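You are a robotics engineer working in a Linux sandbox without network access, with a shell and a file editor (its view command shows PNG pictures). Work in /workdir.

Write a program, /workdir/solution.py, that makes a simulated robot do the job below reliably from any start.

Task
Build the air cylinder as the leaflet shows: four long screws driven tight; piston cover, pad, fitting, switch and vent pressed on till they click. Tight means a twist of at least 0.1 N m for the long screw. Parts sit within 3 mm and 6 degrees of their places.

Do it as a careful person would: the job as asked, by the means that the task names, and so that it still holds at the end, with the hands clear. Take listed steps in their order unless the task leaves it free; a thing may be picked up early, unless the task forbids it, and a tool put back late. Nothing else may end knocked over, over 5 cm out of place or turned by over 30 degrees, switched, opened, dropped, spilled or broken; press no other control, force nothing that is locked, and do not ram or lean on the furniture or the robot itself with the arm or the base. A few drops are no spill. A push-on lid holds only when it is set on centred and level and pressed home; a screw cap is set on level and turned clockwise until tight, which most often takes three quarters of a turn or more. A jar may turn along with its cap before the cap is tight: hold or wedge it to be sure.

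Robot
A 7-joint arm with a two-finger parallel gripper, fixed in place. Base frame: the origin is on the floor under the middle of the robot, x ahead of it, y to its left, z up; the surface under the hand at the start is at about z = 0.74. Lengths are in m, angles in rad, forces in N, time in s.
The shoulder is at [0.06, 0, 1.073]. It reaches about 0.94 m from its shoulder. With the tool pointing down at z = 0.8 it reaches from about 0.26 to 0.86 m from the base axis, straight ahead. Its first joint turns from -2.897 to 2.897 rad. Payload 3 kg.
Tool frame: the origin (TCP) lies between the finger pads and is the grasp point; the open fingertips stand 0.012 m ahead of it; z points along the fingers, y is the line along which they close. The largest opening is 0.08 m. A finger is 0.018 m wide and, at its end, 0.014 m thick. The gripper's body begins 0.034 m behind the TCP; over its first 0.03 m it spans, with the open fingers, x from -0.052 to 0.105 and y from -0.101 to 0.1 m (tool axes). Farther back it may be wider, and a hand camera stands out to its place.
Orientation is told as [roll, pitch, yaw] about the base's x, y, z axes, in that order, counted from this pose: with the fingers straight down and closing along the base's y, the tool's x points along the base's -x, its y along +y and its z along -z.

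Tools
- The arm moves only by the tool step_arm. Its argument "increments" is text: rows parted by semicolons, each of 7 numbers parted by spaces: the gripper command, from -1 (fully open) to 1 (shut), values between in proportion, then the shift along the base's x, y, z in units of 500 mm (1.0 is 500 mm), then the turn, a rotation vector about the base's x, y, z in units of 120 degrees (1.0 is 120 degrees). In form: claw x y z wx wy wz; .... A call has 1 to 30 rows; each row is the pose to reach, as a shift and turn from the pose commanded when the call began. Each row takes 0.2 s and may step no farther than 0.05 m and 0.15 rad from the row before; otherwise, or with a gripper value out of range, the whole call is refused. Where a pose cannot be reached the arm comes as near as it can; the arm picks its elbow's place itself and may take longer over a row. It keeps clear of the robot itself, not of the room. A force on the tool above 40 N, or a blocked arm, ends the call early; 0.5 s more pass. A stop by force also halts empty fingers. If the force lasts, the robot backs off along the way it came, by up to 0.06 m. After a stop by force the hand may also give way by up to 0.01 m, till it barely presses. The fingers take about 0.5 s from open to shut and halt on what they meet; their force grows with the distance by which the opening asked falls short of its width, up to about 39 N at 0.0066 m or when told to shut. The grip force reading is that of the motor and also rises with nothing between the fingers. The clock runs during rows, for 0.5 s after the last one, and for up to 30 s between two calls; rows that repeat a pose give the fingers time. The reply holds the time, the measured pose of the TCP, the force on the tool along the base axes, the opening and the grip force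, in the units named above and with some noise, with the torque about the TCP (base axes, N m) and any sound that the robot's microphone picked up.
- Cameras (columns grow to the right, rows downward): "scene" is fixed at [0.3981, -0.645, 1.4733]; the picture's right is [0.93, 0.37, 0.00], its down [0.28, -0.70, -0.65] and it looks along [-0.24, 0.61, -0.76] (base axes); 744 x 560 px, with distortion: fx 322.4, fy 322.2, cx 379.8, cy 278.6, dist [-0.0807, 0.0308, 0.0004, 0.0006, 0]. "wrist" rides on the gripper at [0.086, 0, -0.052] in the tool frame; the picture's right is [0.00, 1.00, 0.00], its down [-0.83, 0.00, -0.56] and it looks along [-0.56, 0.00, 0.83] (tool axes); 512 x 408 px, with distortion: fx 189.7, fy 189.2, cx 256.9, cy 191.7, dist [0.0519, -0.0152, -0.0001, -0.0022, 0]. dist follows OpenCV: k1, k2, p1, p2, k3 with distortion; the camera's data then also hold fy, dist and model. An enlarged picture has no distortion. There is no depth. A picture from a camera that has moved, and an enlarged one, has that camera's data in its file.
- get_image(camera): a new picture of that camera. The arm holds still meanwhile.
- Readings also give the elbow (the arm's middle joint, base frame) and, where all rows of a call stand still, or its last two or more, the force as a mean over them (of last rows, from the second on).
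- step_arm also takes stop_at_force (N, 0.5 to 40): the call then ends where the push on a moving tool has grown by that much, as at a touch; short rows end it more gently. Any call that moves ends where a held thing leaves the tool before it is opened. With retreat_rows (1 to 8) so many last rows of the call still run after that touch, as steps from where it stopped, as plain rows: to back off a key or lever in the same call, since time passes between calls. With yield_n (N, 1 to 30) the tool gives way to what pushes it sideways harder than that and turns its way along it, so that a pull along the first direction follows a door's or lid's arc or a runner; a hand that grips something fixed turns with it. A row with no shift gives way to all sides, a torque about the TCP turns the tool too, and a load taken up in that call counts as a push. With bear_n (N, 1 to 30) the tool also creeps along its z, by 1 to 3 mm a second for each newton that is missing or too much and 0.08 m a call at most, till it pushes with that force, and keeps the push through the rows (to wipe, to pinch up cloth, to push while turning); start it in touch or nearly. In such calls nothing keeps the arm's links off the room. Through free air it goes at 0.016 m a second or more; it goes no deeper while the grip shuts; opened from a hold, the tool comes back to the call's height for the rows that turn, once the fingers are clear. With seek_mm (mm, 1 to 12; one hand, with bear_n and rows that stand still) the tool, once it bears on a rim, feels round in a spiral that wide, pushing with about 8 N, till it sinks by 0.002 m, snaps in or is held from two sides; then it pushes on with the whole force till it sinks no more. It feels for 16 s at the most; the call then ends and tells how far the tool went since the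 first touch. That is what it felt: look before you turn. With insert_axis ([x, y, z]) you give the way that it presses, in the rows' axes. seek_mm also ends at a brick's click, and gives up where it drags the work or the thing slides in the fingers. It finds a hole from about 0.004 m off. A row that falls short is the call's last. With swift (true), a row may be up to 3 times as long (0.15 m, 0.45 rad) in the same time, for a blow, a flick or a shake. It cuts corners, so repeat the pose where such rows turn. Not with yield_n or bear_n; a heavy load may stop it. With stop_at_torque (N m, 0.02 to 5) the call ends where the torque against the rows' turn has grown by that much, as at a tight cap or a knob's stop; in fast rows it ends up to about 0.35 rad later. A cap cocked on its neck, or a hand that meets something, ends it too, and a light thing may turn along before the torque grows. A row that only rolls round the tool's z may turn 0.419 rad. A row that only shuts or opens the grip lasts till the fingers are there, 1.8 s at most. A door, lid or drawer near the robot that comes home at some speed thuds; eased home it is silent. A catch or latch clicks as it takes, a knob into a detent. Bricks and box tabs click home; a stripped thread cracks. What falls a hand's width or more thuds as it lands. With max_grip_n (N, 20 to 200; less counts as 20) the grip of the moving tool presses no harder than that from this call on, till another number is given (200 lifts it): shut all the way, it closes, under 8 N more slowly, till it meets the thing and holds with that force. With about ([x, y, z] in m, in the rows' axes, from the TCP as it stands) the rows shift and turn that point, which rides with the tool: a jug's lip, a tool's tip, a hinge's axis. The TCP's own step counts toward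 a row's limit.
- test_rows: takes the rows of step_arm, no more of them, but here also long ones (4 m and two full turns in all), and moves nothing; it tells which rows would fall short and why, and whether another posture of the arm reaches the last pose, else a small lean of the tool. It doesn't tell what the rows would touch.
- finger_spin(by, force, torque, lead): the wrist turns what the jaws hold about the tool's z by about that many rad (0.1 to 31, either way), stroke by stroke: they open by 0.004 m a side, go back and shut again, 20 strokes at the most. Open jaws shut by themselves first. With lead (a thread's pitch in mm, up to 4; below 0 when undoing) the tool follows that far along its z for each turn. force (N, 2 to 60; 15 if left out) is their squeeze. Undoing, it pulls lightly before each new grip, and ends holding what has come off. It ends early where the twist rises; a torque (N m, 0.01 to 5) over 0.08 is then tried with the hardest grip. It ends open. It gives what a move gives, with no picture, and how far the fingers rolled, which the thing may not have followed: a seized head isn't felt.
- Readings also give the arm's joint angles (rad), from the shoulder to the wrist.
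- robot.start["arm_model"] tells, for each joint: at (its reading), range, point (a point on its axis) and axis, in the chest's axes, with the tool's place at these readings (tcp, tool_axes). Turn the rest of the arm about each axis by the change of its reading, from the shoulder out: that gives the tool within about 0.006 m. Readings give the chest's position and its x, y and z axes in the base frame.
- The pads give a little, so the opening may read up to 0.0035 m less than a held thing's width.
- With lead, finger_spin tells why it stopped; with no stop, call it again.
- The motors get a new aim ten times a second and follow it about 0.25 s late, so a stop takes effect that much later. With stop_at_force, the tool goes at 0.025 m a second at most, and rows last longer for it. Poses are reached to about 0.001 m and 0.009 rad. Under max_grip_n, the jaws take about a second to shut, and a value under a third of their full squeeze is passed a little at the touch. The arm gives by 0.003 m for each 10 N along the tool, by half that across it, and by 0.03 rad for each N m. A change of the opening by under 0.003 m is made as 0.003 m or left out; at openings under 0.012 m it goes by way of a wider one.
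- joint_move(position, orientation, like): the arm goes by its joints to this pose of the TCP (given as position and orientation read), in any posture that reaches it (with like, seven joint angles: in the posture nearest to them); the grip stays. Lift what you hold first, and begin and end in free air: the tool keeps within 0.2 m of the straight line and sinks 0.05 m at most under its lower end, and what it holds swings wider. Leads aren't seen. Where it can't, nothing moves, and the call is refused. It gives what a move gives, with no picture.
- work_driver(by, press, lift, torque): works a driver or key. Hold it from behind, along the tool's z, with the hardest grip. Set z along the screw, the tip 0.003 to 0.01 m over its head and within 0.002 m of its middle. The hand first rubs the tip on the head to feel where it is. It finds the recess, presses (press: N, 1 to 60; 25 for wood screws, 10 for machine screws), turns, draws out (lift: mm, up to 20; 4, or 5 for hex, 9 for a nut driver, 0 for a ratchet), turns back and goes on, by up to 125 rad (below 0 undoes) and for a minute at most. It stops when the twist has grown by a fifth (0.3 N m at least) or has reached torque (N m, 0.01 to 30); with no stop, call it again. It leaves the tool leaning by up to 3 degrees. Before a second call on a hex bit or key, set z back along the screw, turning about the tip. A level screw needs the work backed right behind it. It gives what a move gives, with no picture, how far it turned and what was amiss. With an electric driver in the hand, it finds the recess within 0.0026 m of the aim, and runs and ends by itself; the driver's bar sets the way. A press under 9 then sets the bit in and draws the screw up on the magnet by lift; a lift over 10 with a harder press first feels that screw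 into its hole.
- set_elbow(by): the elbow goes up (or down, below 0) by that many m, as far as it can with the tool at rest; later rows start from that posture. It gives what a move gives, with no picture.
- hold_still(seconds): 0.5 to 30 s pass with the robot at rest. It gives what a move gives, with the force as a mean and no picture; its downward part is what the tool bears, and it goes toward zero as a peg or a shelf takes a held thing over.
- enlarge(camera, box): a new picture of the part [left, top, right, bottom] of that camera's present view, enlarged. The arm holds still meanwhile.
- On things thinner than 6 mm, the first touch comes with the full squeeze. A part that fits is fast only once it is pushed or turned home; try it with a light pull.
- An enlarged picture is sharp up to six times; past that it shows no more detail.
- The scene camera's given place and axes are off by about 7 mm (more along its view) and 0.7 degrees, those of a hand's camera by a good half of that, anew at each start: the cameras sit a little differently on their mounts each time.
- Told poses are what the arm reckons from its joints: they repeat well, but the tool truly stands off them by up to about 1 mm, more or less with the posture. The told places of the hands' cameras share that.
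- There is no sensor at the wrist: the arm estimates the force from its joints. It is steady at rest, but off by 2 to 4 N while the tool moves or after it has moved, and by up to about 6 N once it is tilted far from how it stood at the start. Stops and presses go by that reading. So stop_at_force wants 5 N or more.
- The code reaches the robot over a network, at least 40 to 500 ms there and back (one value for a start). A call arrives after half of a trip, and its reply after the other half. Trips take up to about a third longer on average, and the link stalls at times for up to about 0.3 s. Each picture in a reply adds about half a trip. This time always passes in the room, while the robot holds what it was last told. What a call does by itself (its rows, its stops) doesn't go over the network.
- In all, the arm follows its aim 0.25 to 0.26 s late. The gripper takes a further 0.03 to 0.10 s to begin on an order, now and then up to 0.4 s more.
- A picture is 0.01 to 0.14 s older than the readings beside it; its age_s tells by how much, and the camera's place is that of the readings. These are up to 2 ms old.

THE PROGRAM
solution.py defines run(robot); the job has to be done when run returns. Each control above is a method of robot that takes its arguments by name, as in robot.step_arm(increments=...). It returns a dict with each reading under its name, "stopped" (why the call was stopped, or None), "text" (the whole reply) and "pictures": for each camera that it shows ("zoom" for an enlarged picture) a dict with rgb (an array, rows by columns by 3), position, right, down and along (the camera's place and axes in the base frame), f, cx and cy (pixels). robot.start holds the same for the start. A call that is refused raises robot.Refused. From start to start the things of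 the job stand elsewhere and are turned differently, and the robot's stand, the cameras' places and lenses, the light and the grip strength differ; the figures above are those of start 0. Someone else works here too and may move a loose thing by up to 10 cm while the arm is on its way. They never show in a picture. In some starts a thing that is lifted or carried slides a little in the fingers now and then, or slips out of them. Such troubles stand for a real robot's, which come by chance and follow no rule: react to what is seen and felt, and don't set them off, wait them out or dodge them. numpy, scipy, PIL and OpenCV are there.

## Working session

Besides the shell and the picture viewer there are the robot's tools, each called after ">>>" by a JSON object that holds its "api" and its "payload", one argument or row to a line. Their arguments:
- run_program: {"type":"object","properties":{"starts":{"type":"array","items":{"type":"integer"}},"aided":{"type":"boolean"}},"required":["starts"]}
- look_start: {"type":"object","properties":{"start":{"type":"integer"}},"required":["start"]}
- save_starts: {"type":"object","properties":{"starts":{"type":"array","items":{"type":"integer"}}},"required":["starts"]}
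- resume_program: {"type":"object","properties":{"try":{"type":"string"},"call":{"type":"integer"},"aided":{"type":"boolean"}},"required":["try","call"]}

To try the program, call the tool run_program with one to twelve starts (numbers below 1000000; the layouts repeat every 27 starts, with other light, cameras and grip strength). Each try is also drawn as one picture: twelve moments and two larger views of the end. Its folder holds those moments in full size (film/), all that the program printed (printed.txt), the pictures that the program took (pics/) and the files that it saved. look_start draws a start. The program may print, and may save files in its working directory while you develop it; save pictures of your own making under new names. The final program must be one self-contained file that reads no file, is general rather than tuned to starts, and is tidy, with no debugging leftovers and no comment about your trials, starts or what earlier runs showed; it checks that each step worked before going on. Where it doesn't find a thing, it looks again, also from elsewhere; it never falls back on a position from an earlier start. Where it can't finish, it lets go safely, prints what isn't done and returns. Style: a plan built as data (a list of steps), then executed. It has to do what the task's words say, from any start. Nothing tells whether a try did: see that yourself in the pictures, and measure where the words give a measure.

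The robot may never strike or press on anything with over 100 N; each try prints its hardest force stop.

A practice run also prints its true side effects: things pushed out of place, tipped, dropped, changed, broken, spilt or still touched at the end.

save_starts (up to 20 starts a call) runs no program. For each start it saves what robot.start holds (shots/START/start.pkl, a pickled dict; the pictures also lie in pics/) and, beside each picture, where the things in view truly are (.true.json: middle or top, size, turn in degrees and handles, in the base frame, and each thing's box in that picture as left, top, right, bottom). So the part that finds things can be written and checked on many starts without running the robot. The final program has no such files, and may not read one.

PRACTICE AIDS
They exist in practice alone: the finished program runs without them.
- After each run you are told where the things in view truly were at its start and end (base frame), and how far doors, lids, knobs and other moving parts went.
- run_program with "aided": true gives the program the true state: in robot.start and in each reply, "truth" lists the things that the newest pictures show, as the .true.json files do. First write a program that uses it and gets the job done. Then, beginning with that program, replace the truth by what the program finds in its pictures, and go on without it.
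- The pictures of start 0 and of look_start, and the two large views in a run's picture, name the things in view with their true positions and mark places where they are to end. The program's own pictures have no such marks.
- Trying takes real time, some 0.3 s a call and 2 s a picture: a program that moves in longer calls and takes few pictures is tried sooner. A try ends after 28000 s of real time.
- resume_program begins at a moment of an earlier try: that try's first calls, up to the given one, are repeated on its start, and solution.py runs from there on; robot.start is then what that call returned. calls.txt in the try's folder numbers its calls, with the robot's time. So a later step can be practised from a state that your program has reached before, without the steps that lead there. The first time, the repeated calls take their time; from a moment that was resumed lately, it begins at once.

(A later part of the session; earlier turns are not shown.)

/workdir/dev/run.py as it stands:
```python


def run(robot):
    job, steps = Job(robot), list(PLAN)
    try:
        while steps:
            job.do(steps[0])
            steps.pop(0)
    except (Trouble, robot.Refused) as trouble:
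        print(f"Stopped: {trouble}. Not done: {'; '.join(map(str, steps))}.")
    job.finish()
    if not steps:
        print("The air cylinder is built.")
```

View /workdir/dev/show.png

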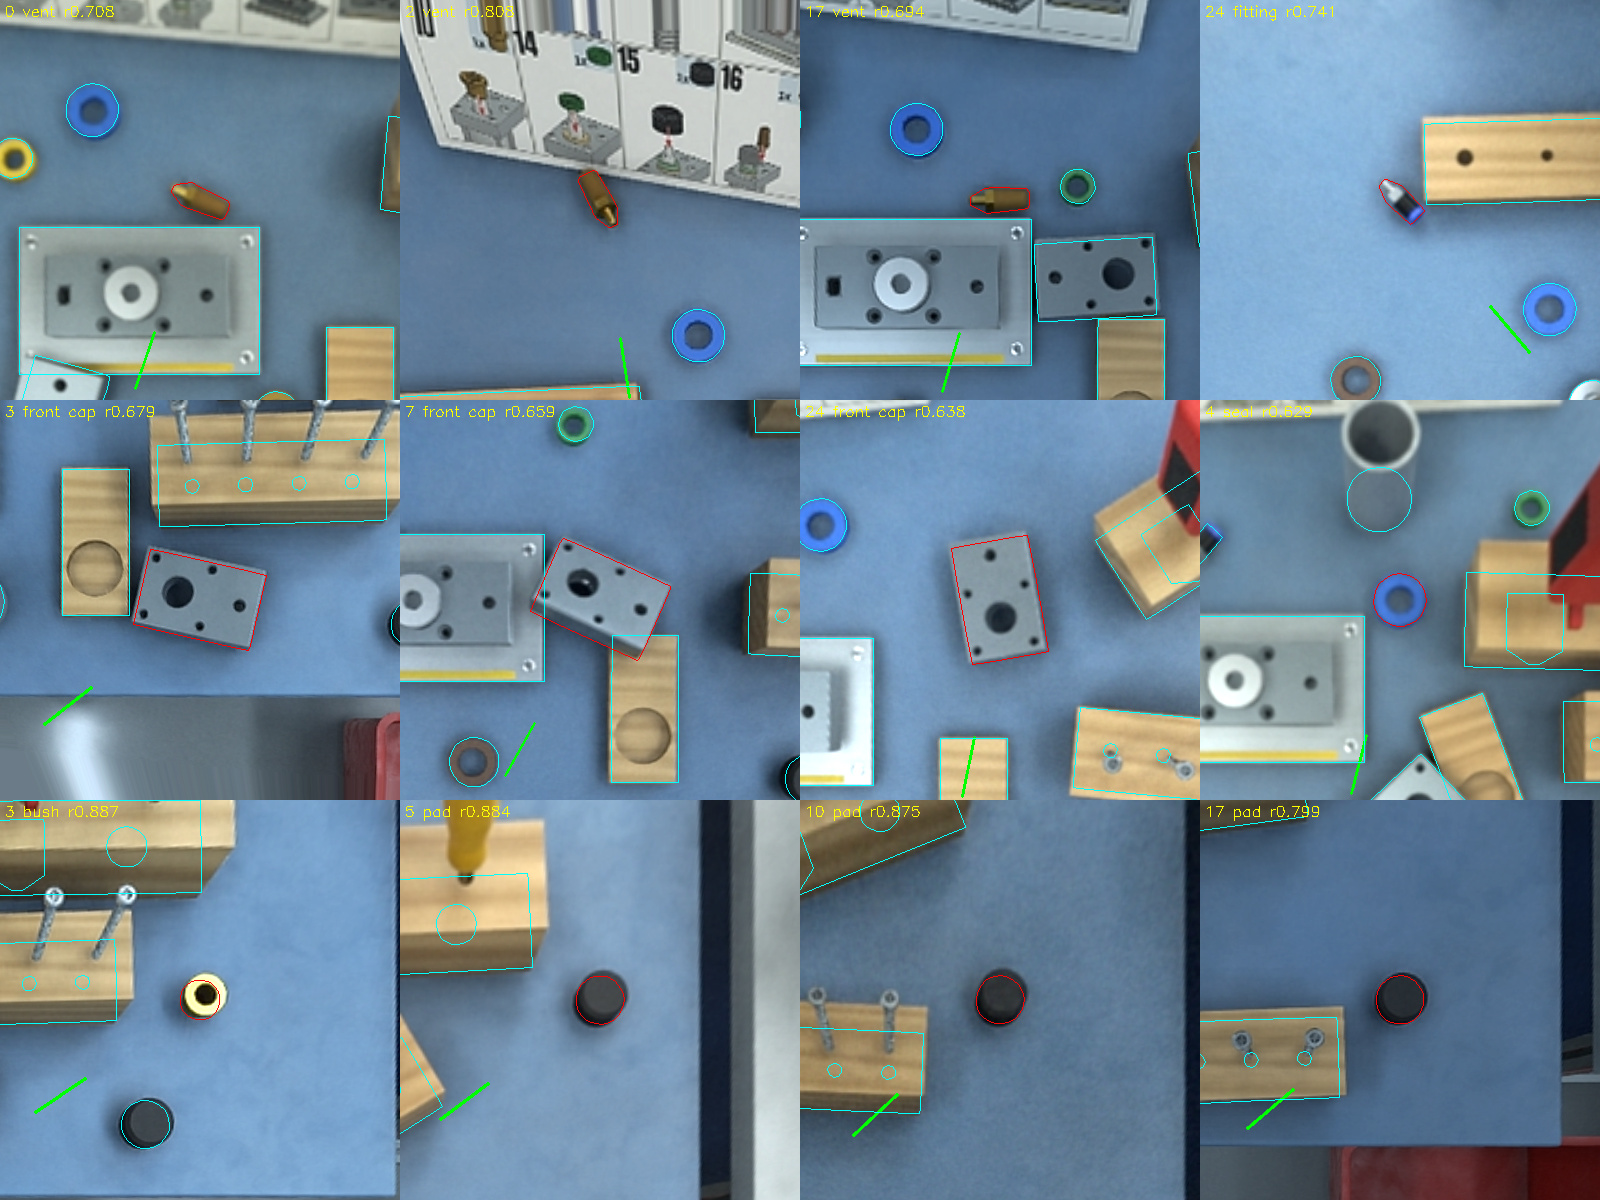

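```bash
cd /workdir && ls dev dev/src runs | head -120 && wc -l dev/src/* dev/run.py dev/h.py
```

```text
dev:
base.py
cal1.py
cal2.py
cal3.py
cal4.py
cal5.py
cal6.py
cfg.json
col1.py
d1.py
d2.py
d3.py
e1.py
e2.py
e3.py
e4.py
eye4.pkl
final.sh
found
h.py
hand.py
leaf.png
lib.py
m0.png
m12.png
m6.png
mk.sh
mont.py
p1.out
p1.py
p2.py
p3.py
rect.py
run.py
show.png
show.py
show2.png
src
src_draft
stitch.py
sv.py
t.py
tr.py
v.py
x1.py
x2.py
x3.py
x4.py

dev/src:
10_basics.py
20_shapes.py
30_models.py
40_sight.py
45_finding.py
50_arm.py
60_room.py
70_survey.py
80_grasp.py
85_untangle.py
90_skills.py
95_plan.py

runs:
002_start1
004_start4
005_start4
006_start4
007_start4
008_start4
009_start11
009_start14
009_start2
009_start22
009_start3
009_start7
010_start4
011_start4
012_start4
013_start4
013_start7
014_start7
015_start0
015_start1
015_start10
015_start11
015_start12
015_start2
015_start3
015_start4
015_start5
015_start6
015_start8
015_start9
016_start1
017_start1
017_start13
017_start14
017_start17
017_start20
017_start22
017_start24
017_start26
018_start13
019_start13
020_start13
021_start13
022_start13
023_start13
024_start13
025_start27
026_start27
027_start27
   125 dev/src/10_basics.py
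   178 dev/src/20_shapes.py
   183 dev/src/30_models.py
   227 dev/src/40_sight.py
   213 dev/src/45_finding.py
   221 dev/src/50_arm.py
   122 dev/src/60_room.py
   152 dev/src/70_survey.py
   198 dev/src/80_grasp.py
   147 dev/src/85_untangle.py
   250 dev/src/90_skills.py
   257 dev/src/95_plan.py
    13 dev/run.py
    78 dev/h.py
  2364 total
```

```bash
cd /workdir && cat dev/src/10_basics* dev/src/20_shapes* dev/src/30_models*
```

```text
"""Builds the air cylinder of the leaflet.

The wrist camera is calibrated on the fixture and the bench is surveyed. Every
part is then measured where it lies, gripped clear of its neighbours, measured
again in the fingers, set in its place and checked there.
"""
from copy import copy
from dataclasses import dataclass, field, replace
from functools import cached_property, lru_cache
from heapq import heapify, heappop, heappush
from itertools import cycle, product
from operator import attrgetter, itemgetter

import cv2
import numpy as np
from scipy.optimize import least_squares
from scipy.spatial import cKDTree
from scipy.spatial.transform import Rotation

MM = 0.001
DEG = np.pi / 180
EX, EY, UP = np.eye(3)
BENCH_Z = 0.74
SKIN_STEP = 4 * MM
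TOOL_DOWN = np.diag([-1.0, 1.0, -1.0])
WIDE_OPEN = 0.08


class Trouble(Exception):
    """A step did not work as it should."""


class Lost(Trouble):
    """A part has gone astray near the hand."""

    def __init__(self, kind):
        super().__init__(f"the {kind.name} has gone astray")
        self.kind = kind


# ---------------------------------------------------------------- geometry

def unit(v):
    return v / (np.linalg.norm(v, axis=-1, keepdims=True) + 1e-12)


def length(v):
    return float(np.linalg.norm(v))


def flat(v):
    return np.array([v[0], v[1], 0.0])


def turn(rotvec):
    return cv2.Rodrigues(np.asarray(rotvec, float))[0]


def turn_between(a, b):
    """The shortest turn that takes direction a to direction b."""
    return turn(unit(np.cross(a, b)) * angle_between(a, b))


def rotvec_of(rot):
    return Rotation.from_matrix(rot).as_rotvec()


def angle_between(a, b):
    return float(np.arctan2(length(np.cross(a, b)), np.dot(a, b)))


def heading(v):
    return float(np.arctan2(v[1], v[0]))


def wrap(angle, period=2 * np.pi):
    return (angle + period / 2) % period - period / 2


def pose(p=(0, 0, 0), rot=None):
    t = np.eye(4)
    t[:3, 3] = p
    if rot is not None:
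        t[:3, :3] = rot
    return t


def inverse(t):
    return pose(-t[:3, :3].T @ t[:3, 3], t[:3, :3].T)


def apply(t, points):
    return np.asarray(points, float) @ t[:3, :3].T + t[:3, 3]


def shifted(t, by):
    return pose(t[:3, 3] + by, t[:3, :3])


def at_height(t, z):
    return shifted(t, UP * (z - t[2, 3]))


def nudged(t, x, pivot=None):
    """The pose shifted by x[:3] and turned by x[3:] about a pivot, or else its own origin."""
    rot = turn(x[3:6])
    pivot = t[:3, 3] if pivot is None else pivot
    return pose(pivot + x[:3] + rot @ (t[:3, 3] - pivot), rot @ t[:3, :3])


def blend(a, b, share):
    rot = turn(share * rotvec_of(b[:3, :3] @ a[:3, :3].T)) @ a[:3, :3]
    return pose(a[:3, 3] + share * (b[:3, 3] - a[:3, 3]), rot)


def spins_of(count):
    """Evenly spaced turns about z, as poses."""
    return [pose(rot=turn(UP * angle)) for angle in np.linspace(0, 2 * np.pi, count, endpoint=False)]


def tool_axes(yaw, tilt=0.0):
    """Fingers down with the camera behind them as seen along yaw; a positive
    tilt raises the camera's side."""
    return turn(UP * yaw) @ turn(EY * tilt) @ TOOL_DOWN

# ---------------------------------------------------------------- shapes

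def box_crossing(points, way, half):
    """How far from the points lines along way enter and leave a box about the origin."""
    rate = 1 / np.where(np.abs(way) < 1e-9, 1e-9, way)
    middle, span = -points * rate, half * np.abs(rate)
    enter, leave = (middle - span).T, (middle + span).T
    return np.maximum(np.maximum(enter[0], enter[1]), enter[2]), np.minimum(np.minimum(leave[0], leave[1]), leave[2])


class Block:
    """A box between two corners, with rounded edges, in mm."""

    def __init__(self, paint, low, high, rounding=0.0):
        self.paint, self.rounding, self.lines = paint, rounding * MM, []
        low, high = np.array(low) * MM, np.array(high) * MM
        self.centre, self.half = (low + high) / 2, np.abs(high - low) / 2

    def distance(self, points):
        q = np.abs(points - self.centre) - self.half
        return np.linalg.norm(np.maximum(q, 0), axis=-1) + np.minimum(q.max(-1), 0)

    def hides(self, points, way):
        enter, leave = box_crossing(points - self.centre, way, self.half - 0.3 * self.rounding - 0.1 * MM)
        return np.minimum(leave, 1) > np.maximum(enter, 0)

    def outline(self, eye):
        """The twelve edges, each where an eye sees it on its rounding."""
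        lines, core = [], self.half - self.rounding
        for along, u, v in (np.roll(np.eye(3), k, 0) for k in range(3)):
            for out in (u + v, u - v, v - u, -u - v):
                middle = self.centre + core * out
                side = unit(u * ((eye - middle) @ v) - v * ((eye - middle) @ u))
                side *= np.sign(side @ out)
                way = side if (side * out >= 0).all() else unit(out)
                lines.append(middle + self.rounding * way + np.outer([-1, 1], core * along))
        return lines

    def skin(self):
        step = max(SKIN_STEP, length(self.half) / 25)
        ticks = [np.linspace(-h, h, int(2 * h / step) + 2) for h in self.half]
        grid = np.stack(np.meshgrid(*ticks), -1).reshape(-1, 3)
        return self.centre + grid[(np.abs(grid) > self.half - 1e-9).any(1)]


class Lathe:
    """A turned body, from its outer and inner profiles: (radius, height) in mm."""

    def __init__(self, paint, outer, inner=(), edges=True):
        self.paint = paint
        self.outer = np.array(outer, float) * MM
        self.inner = np.array(inner, float).reshape(-1, 2) * MM
        low, high = self.outer[0, 1], self.outer[-1, 1]
        self.centre = UP * (low + high) / 2
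        self.half = np.array([self.outer[:, 0].max(), self.outer[:, 0].max(), (high - low) / 2])
        self.bands = [(a, b) for a, b in zip(self.outer, self.outer[1:]) if b[1] > a[1]]
        self.lines = [circle(r / MM, z / MM) for r, z in [*self.outer, *self.inner] if edges]

    def distance(self, points):
        """The distance from the body with its bore filled."""
        r, z = np.hypot(points[..., 0], points[..., 1]), points[..., 2]
        gaps = []
        for a, b in self.bands:
            side, end = r - max(a[0], b[0]), np.maximum(a[1] - z, z - b[1])
            gaps.append(np.hypot(np.maximum(side, 0), np.maximum(end, 0))
                        + np.minimum(np.maximum(side, end), 0))
        return np.min(gaps, 0)

    def contains(self, points):
        r, z = np.hypot(points[..., 0], points[..., 1]), points[..., 2]
        slack = 0.1 * MM
        inside = (z > self.outer[0, 1] + slack) & (z < self.outer[-1, 1] - slack)
        for dz in (-slack / 2, slack / 2):
            inside &= r < np.interp(z + dz, self.outer[:, 1], self.outer[:, 0]) - slack
            if len(self.inner):
                inside &= r > np.interp(z + dz, self.inner[:, 1], self.inner[:, 0]) + slack
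        return inside

    def hides(self, points, way):
        enter, leave = box_crossing(points - self.centre, way, self.half)
        enter, leave = np.maximum(enter, 0), np.minimum(leave, 1)
        hidden = leave > enter
        steps = enter[hidden, None] + (leave - enter)[hidden, None] * np.linspace(0.05, 1, 32) ** 2
        hidden[hidden] = self.contains(points[hidden, None] + steps[..., None] * way[hidden, None]).any(1)
        return hidden

    def outline(self, eye):
        """The lines along which the body's sides turn away from an eye."""
        lines = []
        for a, b in self.bands:
            slope = (b[0] - a[0]) / (b[1] - a[1])
            cos = (a[0] + slope * (eye[2] - a[1])) / (np.hypot(eye[0], eye[1]) + 1e-9)
            if abs(cos) < 1 and b[1] - a[1] > 2 * MM:
                for side in (-1, 1):
                    out = turn(UP * (heading(eye) + side * np.arccos(cos)))[:, 0]
                    lines.append(np.array([out * r + UP * z for r, z in (a, b)]))
        return lines

    def skin(self):
        bore = self.inner if len(self.inner) else self.outer[[0, -1]] * [0, 1]
        rim = np.vstack([bore[:1], self.outer, bore[::-1] if len(self.inner) else bore[1:]])
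        rings = []
        for a, b in zip(rim, rim[1:]):
            for r, z in np.linspace(a, b, int(length(b - a) / SKIN_STEP) + 2)[:-1]:
                phi = np.linspace(0, 2 * np.pi, int(2 * np.pi * r / SKIN_STEP) + 2)[:-1]
                rings.append(np.stack([r * np.cos(phi), r * np.sin(phi), z + 0 * phi], 1))
        return np.vstack(rings)


class Coil(Lathe):
    """A wire spring, in mm. Its outline is that of the wire, and it hides nothing."""

    def __init__(self, paint, radius, wire, height, turns):
        super().__init__(paint, [(radius + wire, 0), (radius + wire, height)],
                         [(radius - wire, 0), (radius - wire, height)], edges=False)
        share = np.linspace(0, 1, 200)
        phi = 2 * np.pi * turns * share
        self.path = MM * np.stack([radius * np.cos(phi), radius * np.sin(phi), wire + share * (height - 2 * wire)], 1)
        self.wire = wire * MM

    def hides(self, points, way):
        return np.zeros(len(points), bool)

    def outline(self, eye):
        side = self.wire * unit(np.cross(np.gradient(self.path, axis=0), eye - self.path))
        return [self.path + side, self.path - side]


def circle(radius, z, at=(0, 0)):
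    phi = np.linspace(0, 2 * np.pi, 97)
    return MM * np.stack([at[0] + radius * np.cos(phi), at[1] + radius * np.sin(phi), z + 0 * phi], 1)


def rectangle(x0, y0, x1, y1, z):
    corners = MM * np.array([[x0, y0, z], [x1, y0, z], [x1, y1, z], [x0, y1, z]])
    return [corners[[i, (i + 1) % 4]] for i in range(4)]


def ring(paint, outer, inner, height, bevel=1.0, lead=1.0):
    ro, ri = outer / 2, inner / 2
    side = [(ro - bevel, 0), (ro, bevel), (ro, height - bevel), (ro - bevel, height)]
    bore = [(ri + lead, 0), (ri, lead), (ri, height - lead), (ri + lead, height)]
    return Lathe(paint, side if bevel else side[1:3], bore if lead else bore[1:3])


class Shape:
    """Solid bodies and further visible lines, in a thing's own frame."""

    def __init__(self, *solids, lines=()):
        self.solids = solids
        self.lines = [line for solid in solids for line in solid.lines] + list(lines)
        skins = [solid.skin() for solid in solids]
        self.skin = np.vstack(skins)
        self.paints = np.repeat([solid.paint for solid in solids], [len(skin) for skin in skins])
        self.centre = (self.skin.min(0) + self.skin.max(0)) / 2
        self.radius = float(np.linalg.norm(self.skin - self.centre, axis=1).max())

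    def distance(self, points):
        return np.min([solid.distance(points) for solid in self.solids], 0)

    def hides(self, points, eye):
        """Which points the shape hides from an eye, all in the shape's frame."""
        return np.any([solid.hides(points, eye - points) for solid in self.solids], 0)

    def edges(self, eye, step):
        """Points along the lines that an eye sees, and the lines' directions there."""
        points, ways = [], []
        for line in self.lines + [line for solid in self.solids for line in solid.outline(eye)]:
            run = np.r_[0, np.cumsum(np.linalg.norm(np.diff(line, axis=0), axis=1))]
            count = max(2, round(run[-1] / step))
            at = (np.arange(count) + 0.5) / count * run[-1]
            points.append(np.stack([np.interp(at, run, line[:, k]) for k in range(3)], 1))
            ways.append(unit(np.diff(line, axis=0))[np.searchsorted(run, at) - 1])
        points, ways = np.vstack(points), np.vstack(ways)
        seen = ~self.hides(points, eye)
        return points[seen], ways[seen]


# ---------------------------------------------------------------- the things of the job

@dataclass(eq=False)
class Grip:
    """A way to hold a thing, in mm and degrees."""
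    point: tuple                # midway between the fingers, in the thing's frame
    width: float
    depth: float = 9            # how far the fingertips go down past the point
    spins: tuple = ()           # turns of the hand about the thing's axis; any if it is round
    most_tilt: float = 90       # how far the camera's side may be raised


@dataclass(eq=False)
class Kind:
    """What is known of a sort of thing beforehand."""
    name: str
    shape: Shape
    rests: list                 # the ways it stands or lies, as poses over a point of the bench
    folds: int = 0              # how often it looks the same in a turn about its axis; 0 if round
    grips: tuple = ()
    flips: bool = False         # either end may be up
    lean: float = 1 * DEG       # how far it may lean from a rest
    rise: float = 1 * MM        # how far it may lie above a rest
    phases: int = 1             # how many turns about its axis to try in a picture

    def likenesses(self, steps=24):
        """The turns in its own frame that leave it as it was."""
        spins = spins_of(self.folds or steps)
        flip = pose(2 * self.shape.centre * UP, turn(EY * np.pi))
        return spins + [flip @ spin for spin in spins if self.flips]


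@dataclass(eq=False)
class Thing:
    kind: Kind
    pose: np.ndarray

    @property
    def centre(self):
        return apply(self.pose, self.kind.shape.centre)

    @property
    def skin(self):
        return apply(self.pose, self.kind.shape.skin)

    @property
    def upright(self):
        return abs(self.pose[2, 2]) > 0.7

    @property
    def yaw(self):
        return heading(self.pose[:3, 0]) * bool(self.kind.folds) if self.upright else heading(self.pose[:3, 2])

    def distance(self, points):
        return self.kind.shape.distance(apply(inverse(self.pose), points))

    def hides(self, points, eye):
        back = inverse(self.pose)
        return self.kind.shape.hides(apply(back, points), apply(back, eye))


def standing(height=0.0):
    return pose(UP * height * MM)


def lying(near, far):
    """The rest of a turned body on two points of its profile, (radius, height) in mm."""
    rot = turn(EY * (np.pi / 2 + np.arctan2(near[0] - far[0], far[1] - near[1])))
    return pose(-rot @ np.array([near[0], 0, near[1]]) * MM, rot)


def ring_kind(name, paint, outer, inner, bevel=1.0):
    return Kind(name, Shape(ring(paint, outer, inner, 8, bevel)), [standing()], 0, [Grip((0, 0, 4), outer, 3)], True)


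def rack_kind(name, x, y, height):
    return Kind(name, Shape(Block("wood", (-x, -y, 0), (x, y, height))), [standing()], 2)


BOLTS = [(x, y) for x in (-21.05, 21.05) for y in (-21.05, 21.05)]
PORT, POCKET, VENT_HOLE = (52.2, 0), (-49.7, 0), (0, 46.6)

FIXTURE = Kind("fixture", Shape(
    Block("grey", (-90, -55, 0), (90, 55, 12), 0.7),
    Block("grey", (-63.3, -29, 12), (67.7, 29, 34), 0.5),
    Block("yellow", (-70, -53, 11.7), (70, -47.4, 12.1)),
    Lathe("steel", [(19.8, 34), (19.8, 42.5), (18.3, 44)], [(6.05, 34), (6.05, 43), (7.05, 44)]),
    lines=[circle(5.67, 34, at) for at in BOLTS] + [circle(5.1, 34, PORT)] + rectangle(-55.1, -7.4, -44.3, 7.4, 34),
), [standing()], 1)
LEAFLET = Kind("leaflet", Shape(Block("paper", (-211, 0, -2), (211, 301, 0))),
               [pose(UP * 2 * MM, turn(EX * 60 * DEG))], 1)
DRIVER_RACK = rack_kind("driver rack", 95, 35, 70)
SCREW_RACK = rack_kind("screw rack", 85, 30, 58)
SWITCH_RACK = rack_kind("switch rack", 105, 30, 22)
CAP_HOLDER = rack_kind("cap holder", 55, 25, 11.3)
GASKET_HOLDER = Kind("gasket holder", Shape(
    Block("wood", (-30, -35, 0), (30, 35, 8)), Block("wood", (-8, -30, 8), (8, 30, 16))), [standing()], 2)
HAND_DRIVER = Kind("hand driver", Shape(
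    Lathe("lemon", [(10, 85), (11, 105), (15, 130), (15, 185), (11, 197)])), [standing()])
BIT_TIP = 7
DRIVER = Kind("electric driver", Shape(
    Lathe("steel", [(0.8, BIT_TIP), (3.3, BIT_TIP + 5), (3.3, 92)], edges=False),
    Lathe("black", [(4.5, 92), (14.2, 99.5), (14.2, 117)]),
    Block("scarlet", (-4, -32, 104), (4, 0, 112), 0.8),
    Block("scarlet", (-21, -21, 117), (21, 21, 226), 6.5),
    lines=[MM * np.array([[x, y, 131.4], [x, y, 195.5]]) for x in (-21.05, 21.05) for y in (-13, 13)]
    + [MM * np.array([[x, -13, z], [x, 13, z]]) for x in (-21.05, 21.05) for z in (131.4, 195.5)],
), [standing()], 1, [Grip((0, 0, 206), 42, spins=(0, 90, 180), most_tilt=3)])

SWITCH = Kind("switch", Shape(
    Block("orange", (-4, -6, 0), (4, 6, 14), 1), Block("orange", (-6, -8, 14), (6, 8, 54), 1.3),
    lines=[circle(2, 54)]), [standing(8)], 2,
    [Grip((0, 0, 44), 16, spins=(0, 180)), Grip((0, 0, 44), 12, spins=(90, 270))])
GASKET = Kind("gasket", Shape(ring("red", 49.8, 40.3, 4, 0, 0)), [standing(16)], 0, [Grip((0, 0, 3), 50, 3.5)], True)
FITTING = Kind("fitting", Shape(
    Lathe("steel", [(2.9, 0), (3.9, 1), (3.9, 11.6), (8.7, 11.6), (8.7, 17.8)]),
    Lathe("black", [(7.25, 17.8), (7.25, 33.7)]),
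    Lathe("blue", [(7.6, 33.7), (7.6, 37.6)])), [lying((8, 14), (7.6, 37))], 0,
    [Grip((0, 0, 29), 15), Grip((0, 0, 34), 15), Grip((0, 0, 15), 17.4)], lean=3 * DEG)
ROD = Kind("rod", Shape(
    Lathe("steel", [(4.8, 0), (5.8, 1), (5.8, 8), (18.5, 8), (18.5, 13)]),
    Lathe("steel", [(10, 13), (10, 37), (9, 38)]),
    Lathe("steel", [(8, 38), (8, 141.5), (7, 142.5), (5, 142.5), (5, 154.5), (4, 155.5)]),
), [standing(), lying((18.5, 13), (8, 142))], 0,
    [Grip((0, 0, z), 16) for z in (131, 95, 70, 52)] + [Grip((0, 0, 29), 20)], rise=4 * MM)
SEAL = ring_kind("seal", "blue", 39.3, 20.6)
MAGNET = ring_kind("magnet", "brown", 37.1, 20.7)
COVER = ring_kind("piston cover", "white", 37.1, 16.5, 0)
SPRING = Kind("spring", Shape(Coil("steel", 11.5, 1, 39.5, 7)), [standing()], 0, [Grip((0, 0, 30), 25)], True,
              phases=5)
BUMPER = ring_kind("bumper", "yellow", 30.1, 16.5)
BARREL = Kind("barrel", Shape(ring("grey", 48, 40.3, 100, 0.5, 1.2)), [standing()], 0, [Grip((0, 0, 96), 48, 7)], True)
CAP = Kind("front cap", Shape(
    Block("grey", (-28.8, -28.8, 0), (28.8, 59.6, 18), 0.5),
    Lathe("grey", [(18.8, -6), (19.8, -5), (19.8, 0)], edges=False),
    lines=[circle(3.9, 18, at) for at in BOLTS] + [circle(12.2, 18), circle(4.85, 18, VENT_HOLE)],
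), [pose(UP * 7 * MM, turn(EX * -6 * DEG))], 1,
    [Grip((0, y, 14), 57.6, 5, (90, 270)) for y in (16, 34, -2, 48, -17)], lean=8 * DEG, rise=4 * MM)
SCREW = Kind("long screw", Shape(
    Lathe("steel", [(2.3, 0), (3, 0.7), (3, 130.5), (5.4, 130.5), (5.4, 133.6), (4.5, 134.5)])),
    [standing(8)], 0, [Grip((0, 0, 119), 6)])
BUSH = Kind("bush", Shape(
    Lathe("brass", [(10.75, 0), (10.75, 16.5), (15, 16.5), (15, 20.5), (14.5, 21)], [(8.3, 0), (8.3, 20), (9.3, 21)]),
), [standing()], 0, [Grip((0, 0, 19), 30, 5)])
WIPER = ring_kind("wiper", "green", 26, 16.5)
PAD = Kind("pad", Shape(Lathe("black", [(18, 0), (18, 20.7), (15.2, 23.5)])), [standing()], 0, [Grip((0, 0, 14), 36)])
VENT = Kind("vent", Shape(
    Lathe("brass", [(2.95, 0), (3.95, 1), (3.95, 11), (9.3, 11), (9.3, 17)]),
    Lathe("ochre", [(8.5, 17), (7.5, 42), (5.5, 44)])), [lying((8.5, 14), (7.5, 42))], 0,
    [Grip((0, 0, 31), 16), Grip((0, 0, 37), 15.5), Grip((0, 0, 15), 18.6)], lean=3 * DEG)

LOOSE = [FITTING, ROD, SEAL, MAGNET, SEAL, COVER, SPRING, BUMPER, BARREL, CAP, BUSH, WIPER, PAD, VENT]
FURNITURE = {       # with what belongs to each piece, in its frame
    LEAFLET: [(LEAFLET, pose([0, 0.301, 0], turn(EX * -120 * DEG)))],
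    DRIVER_RACK: [(DRIVER, pose([-0.0425, 0, 0])), (HAND_DRIVER, pose([0.0425, 0, 0]))],
    SCREW_RACK: [(SCREW, pose([x, 0, 0.008])) for x in (-0.06, -0.02, 0.02, 0.06)],
    SWITCH_RACK: [(SWITCH, pose([0.075, 0, 0.008]))],
    GASKET_HOLDER: [(GASKET, standing(16))],
    CAP_HOLDER: [],
}


@lru_cache
def fingers_shape(opening_mm):
    """The fingers in the tool's frame."""
    gap = opening_mm / 2
    return Shape(*[Block("black", (-x, side * (gap + y0), z0), (x, side * (gap + y1), z1)) for side in (-1, 1)
                   for x, y0, y1, z0, z1 in [(9, 0, 14, -6, 12), (10, 4, 20, -20, -6), (11, 4, 27, -35, -20)]])


PALM = Shape(Block("white", (-23, -104, -50), (23, 104, -34)), Block("white", (-28, -104, -70), (28, 104, -50)),
             Block("white", (-32, -104, -104), (32, 104, -70)), Block("black", (-53, -16, -77), (-23, 16, -34)))
WRIST = Shape(Block("black", (23, -7, -92), (75, 7, -55)), Block("black", (68, -16, -70), (91, 16, -34)),
              Block("black", (91, -16, -66), (98, 16, -38)), Block("black", (98, -16, -62), (105, 16, -46)),
              Block("white", (-45, -45, -170), (45, 45, -104)), Block("white", (-33, -95, -152), (33, 95, -104)))


@lru_cache
def hand_kind(opening_mm):
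    """What the wrist camera can see of the hand."""
    return Kind("hand", Shape(*fingers_shape(opening_mm).solids, *PALM.solids), [])
```

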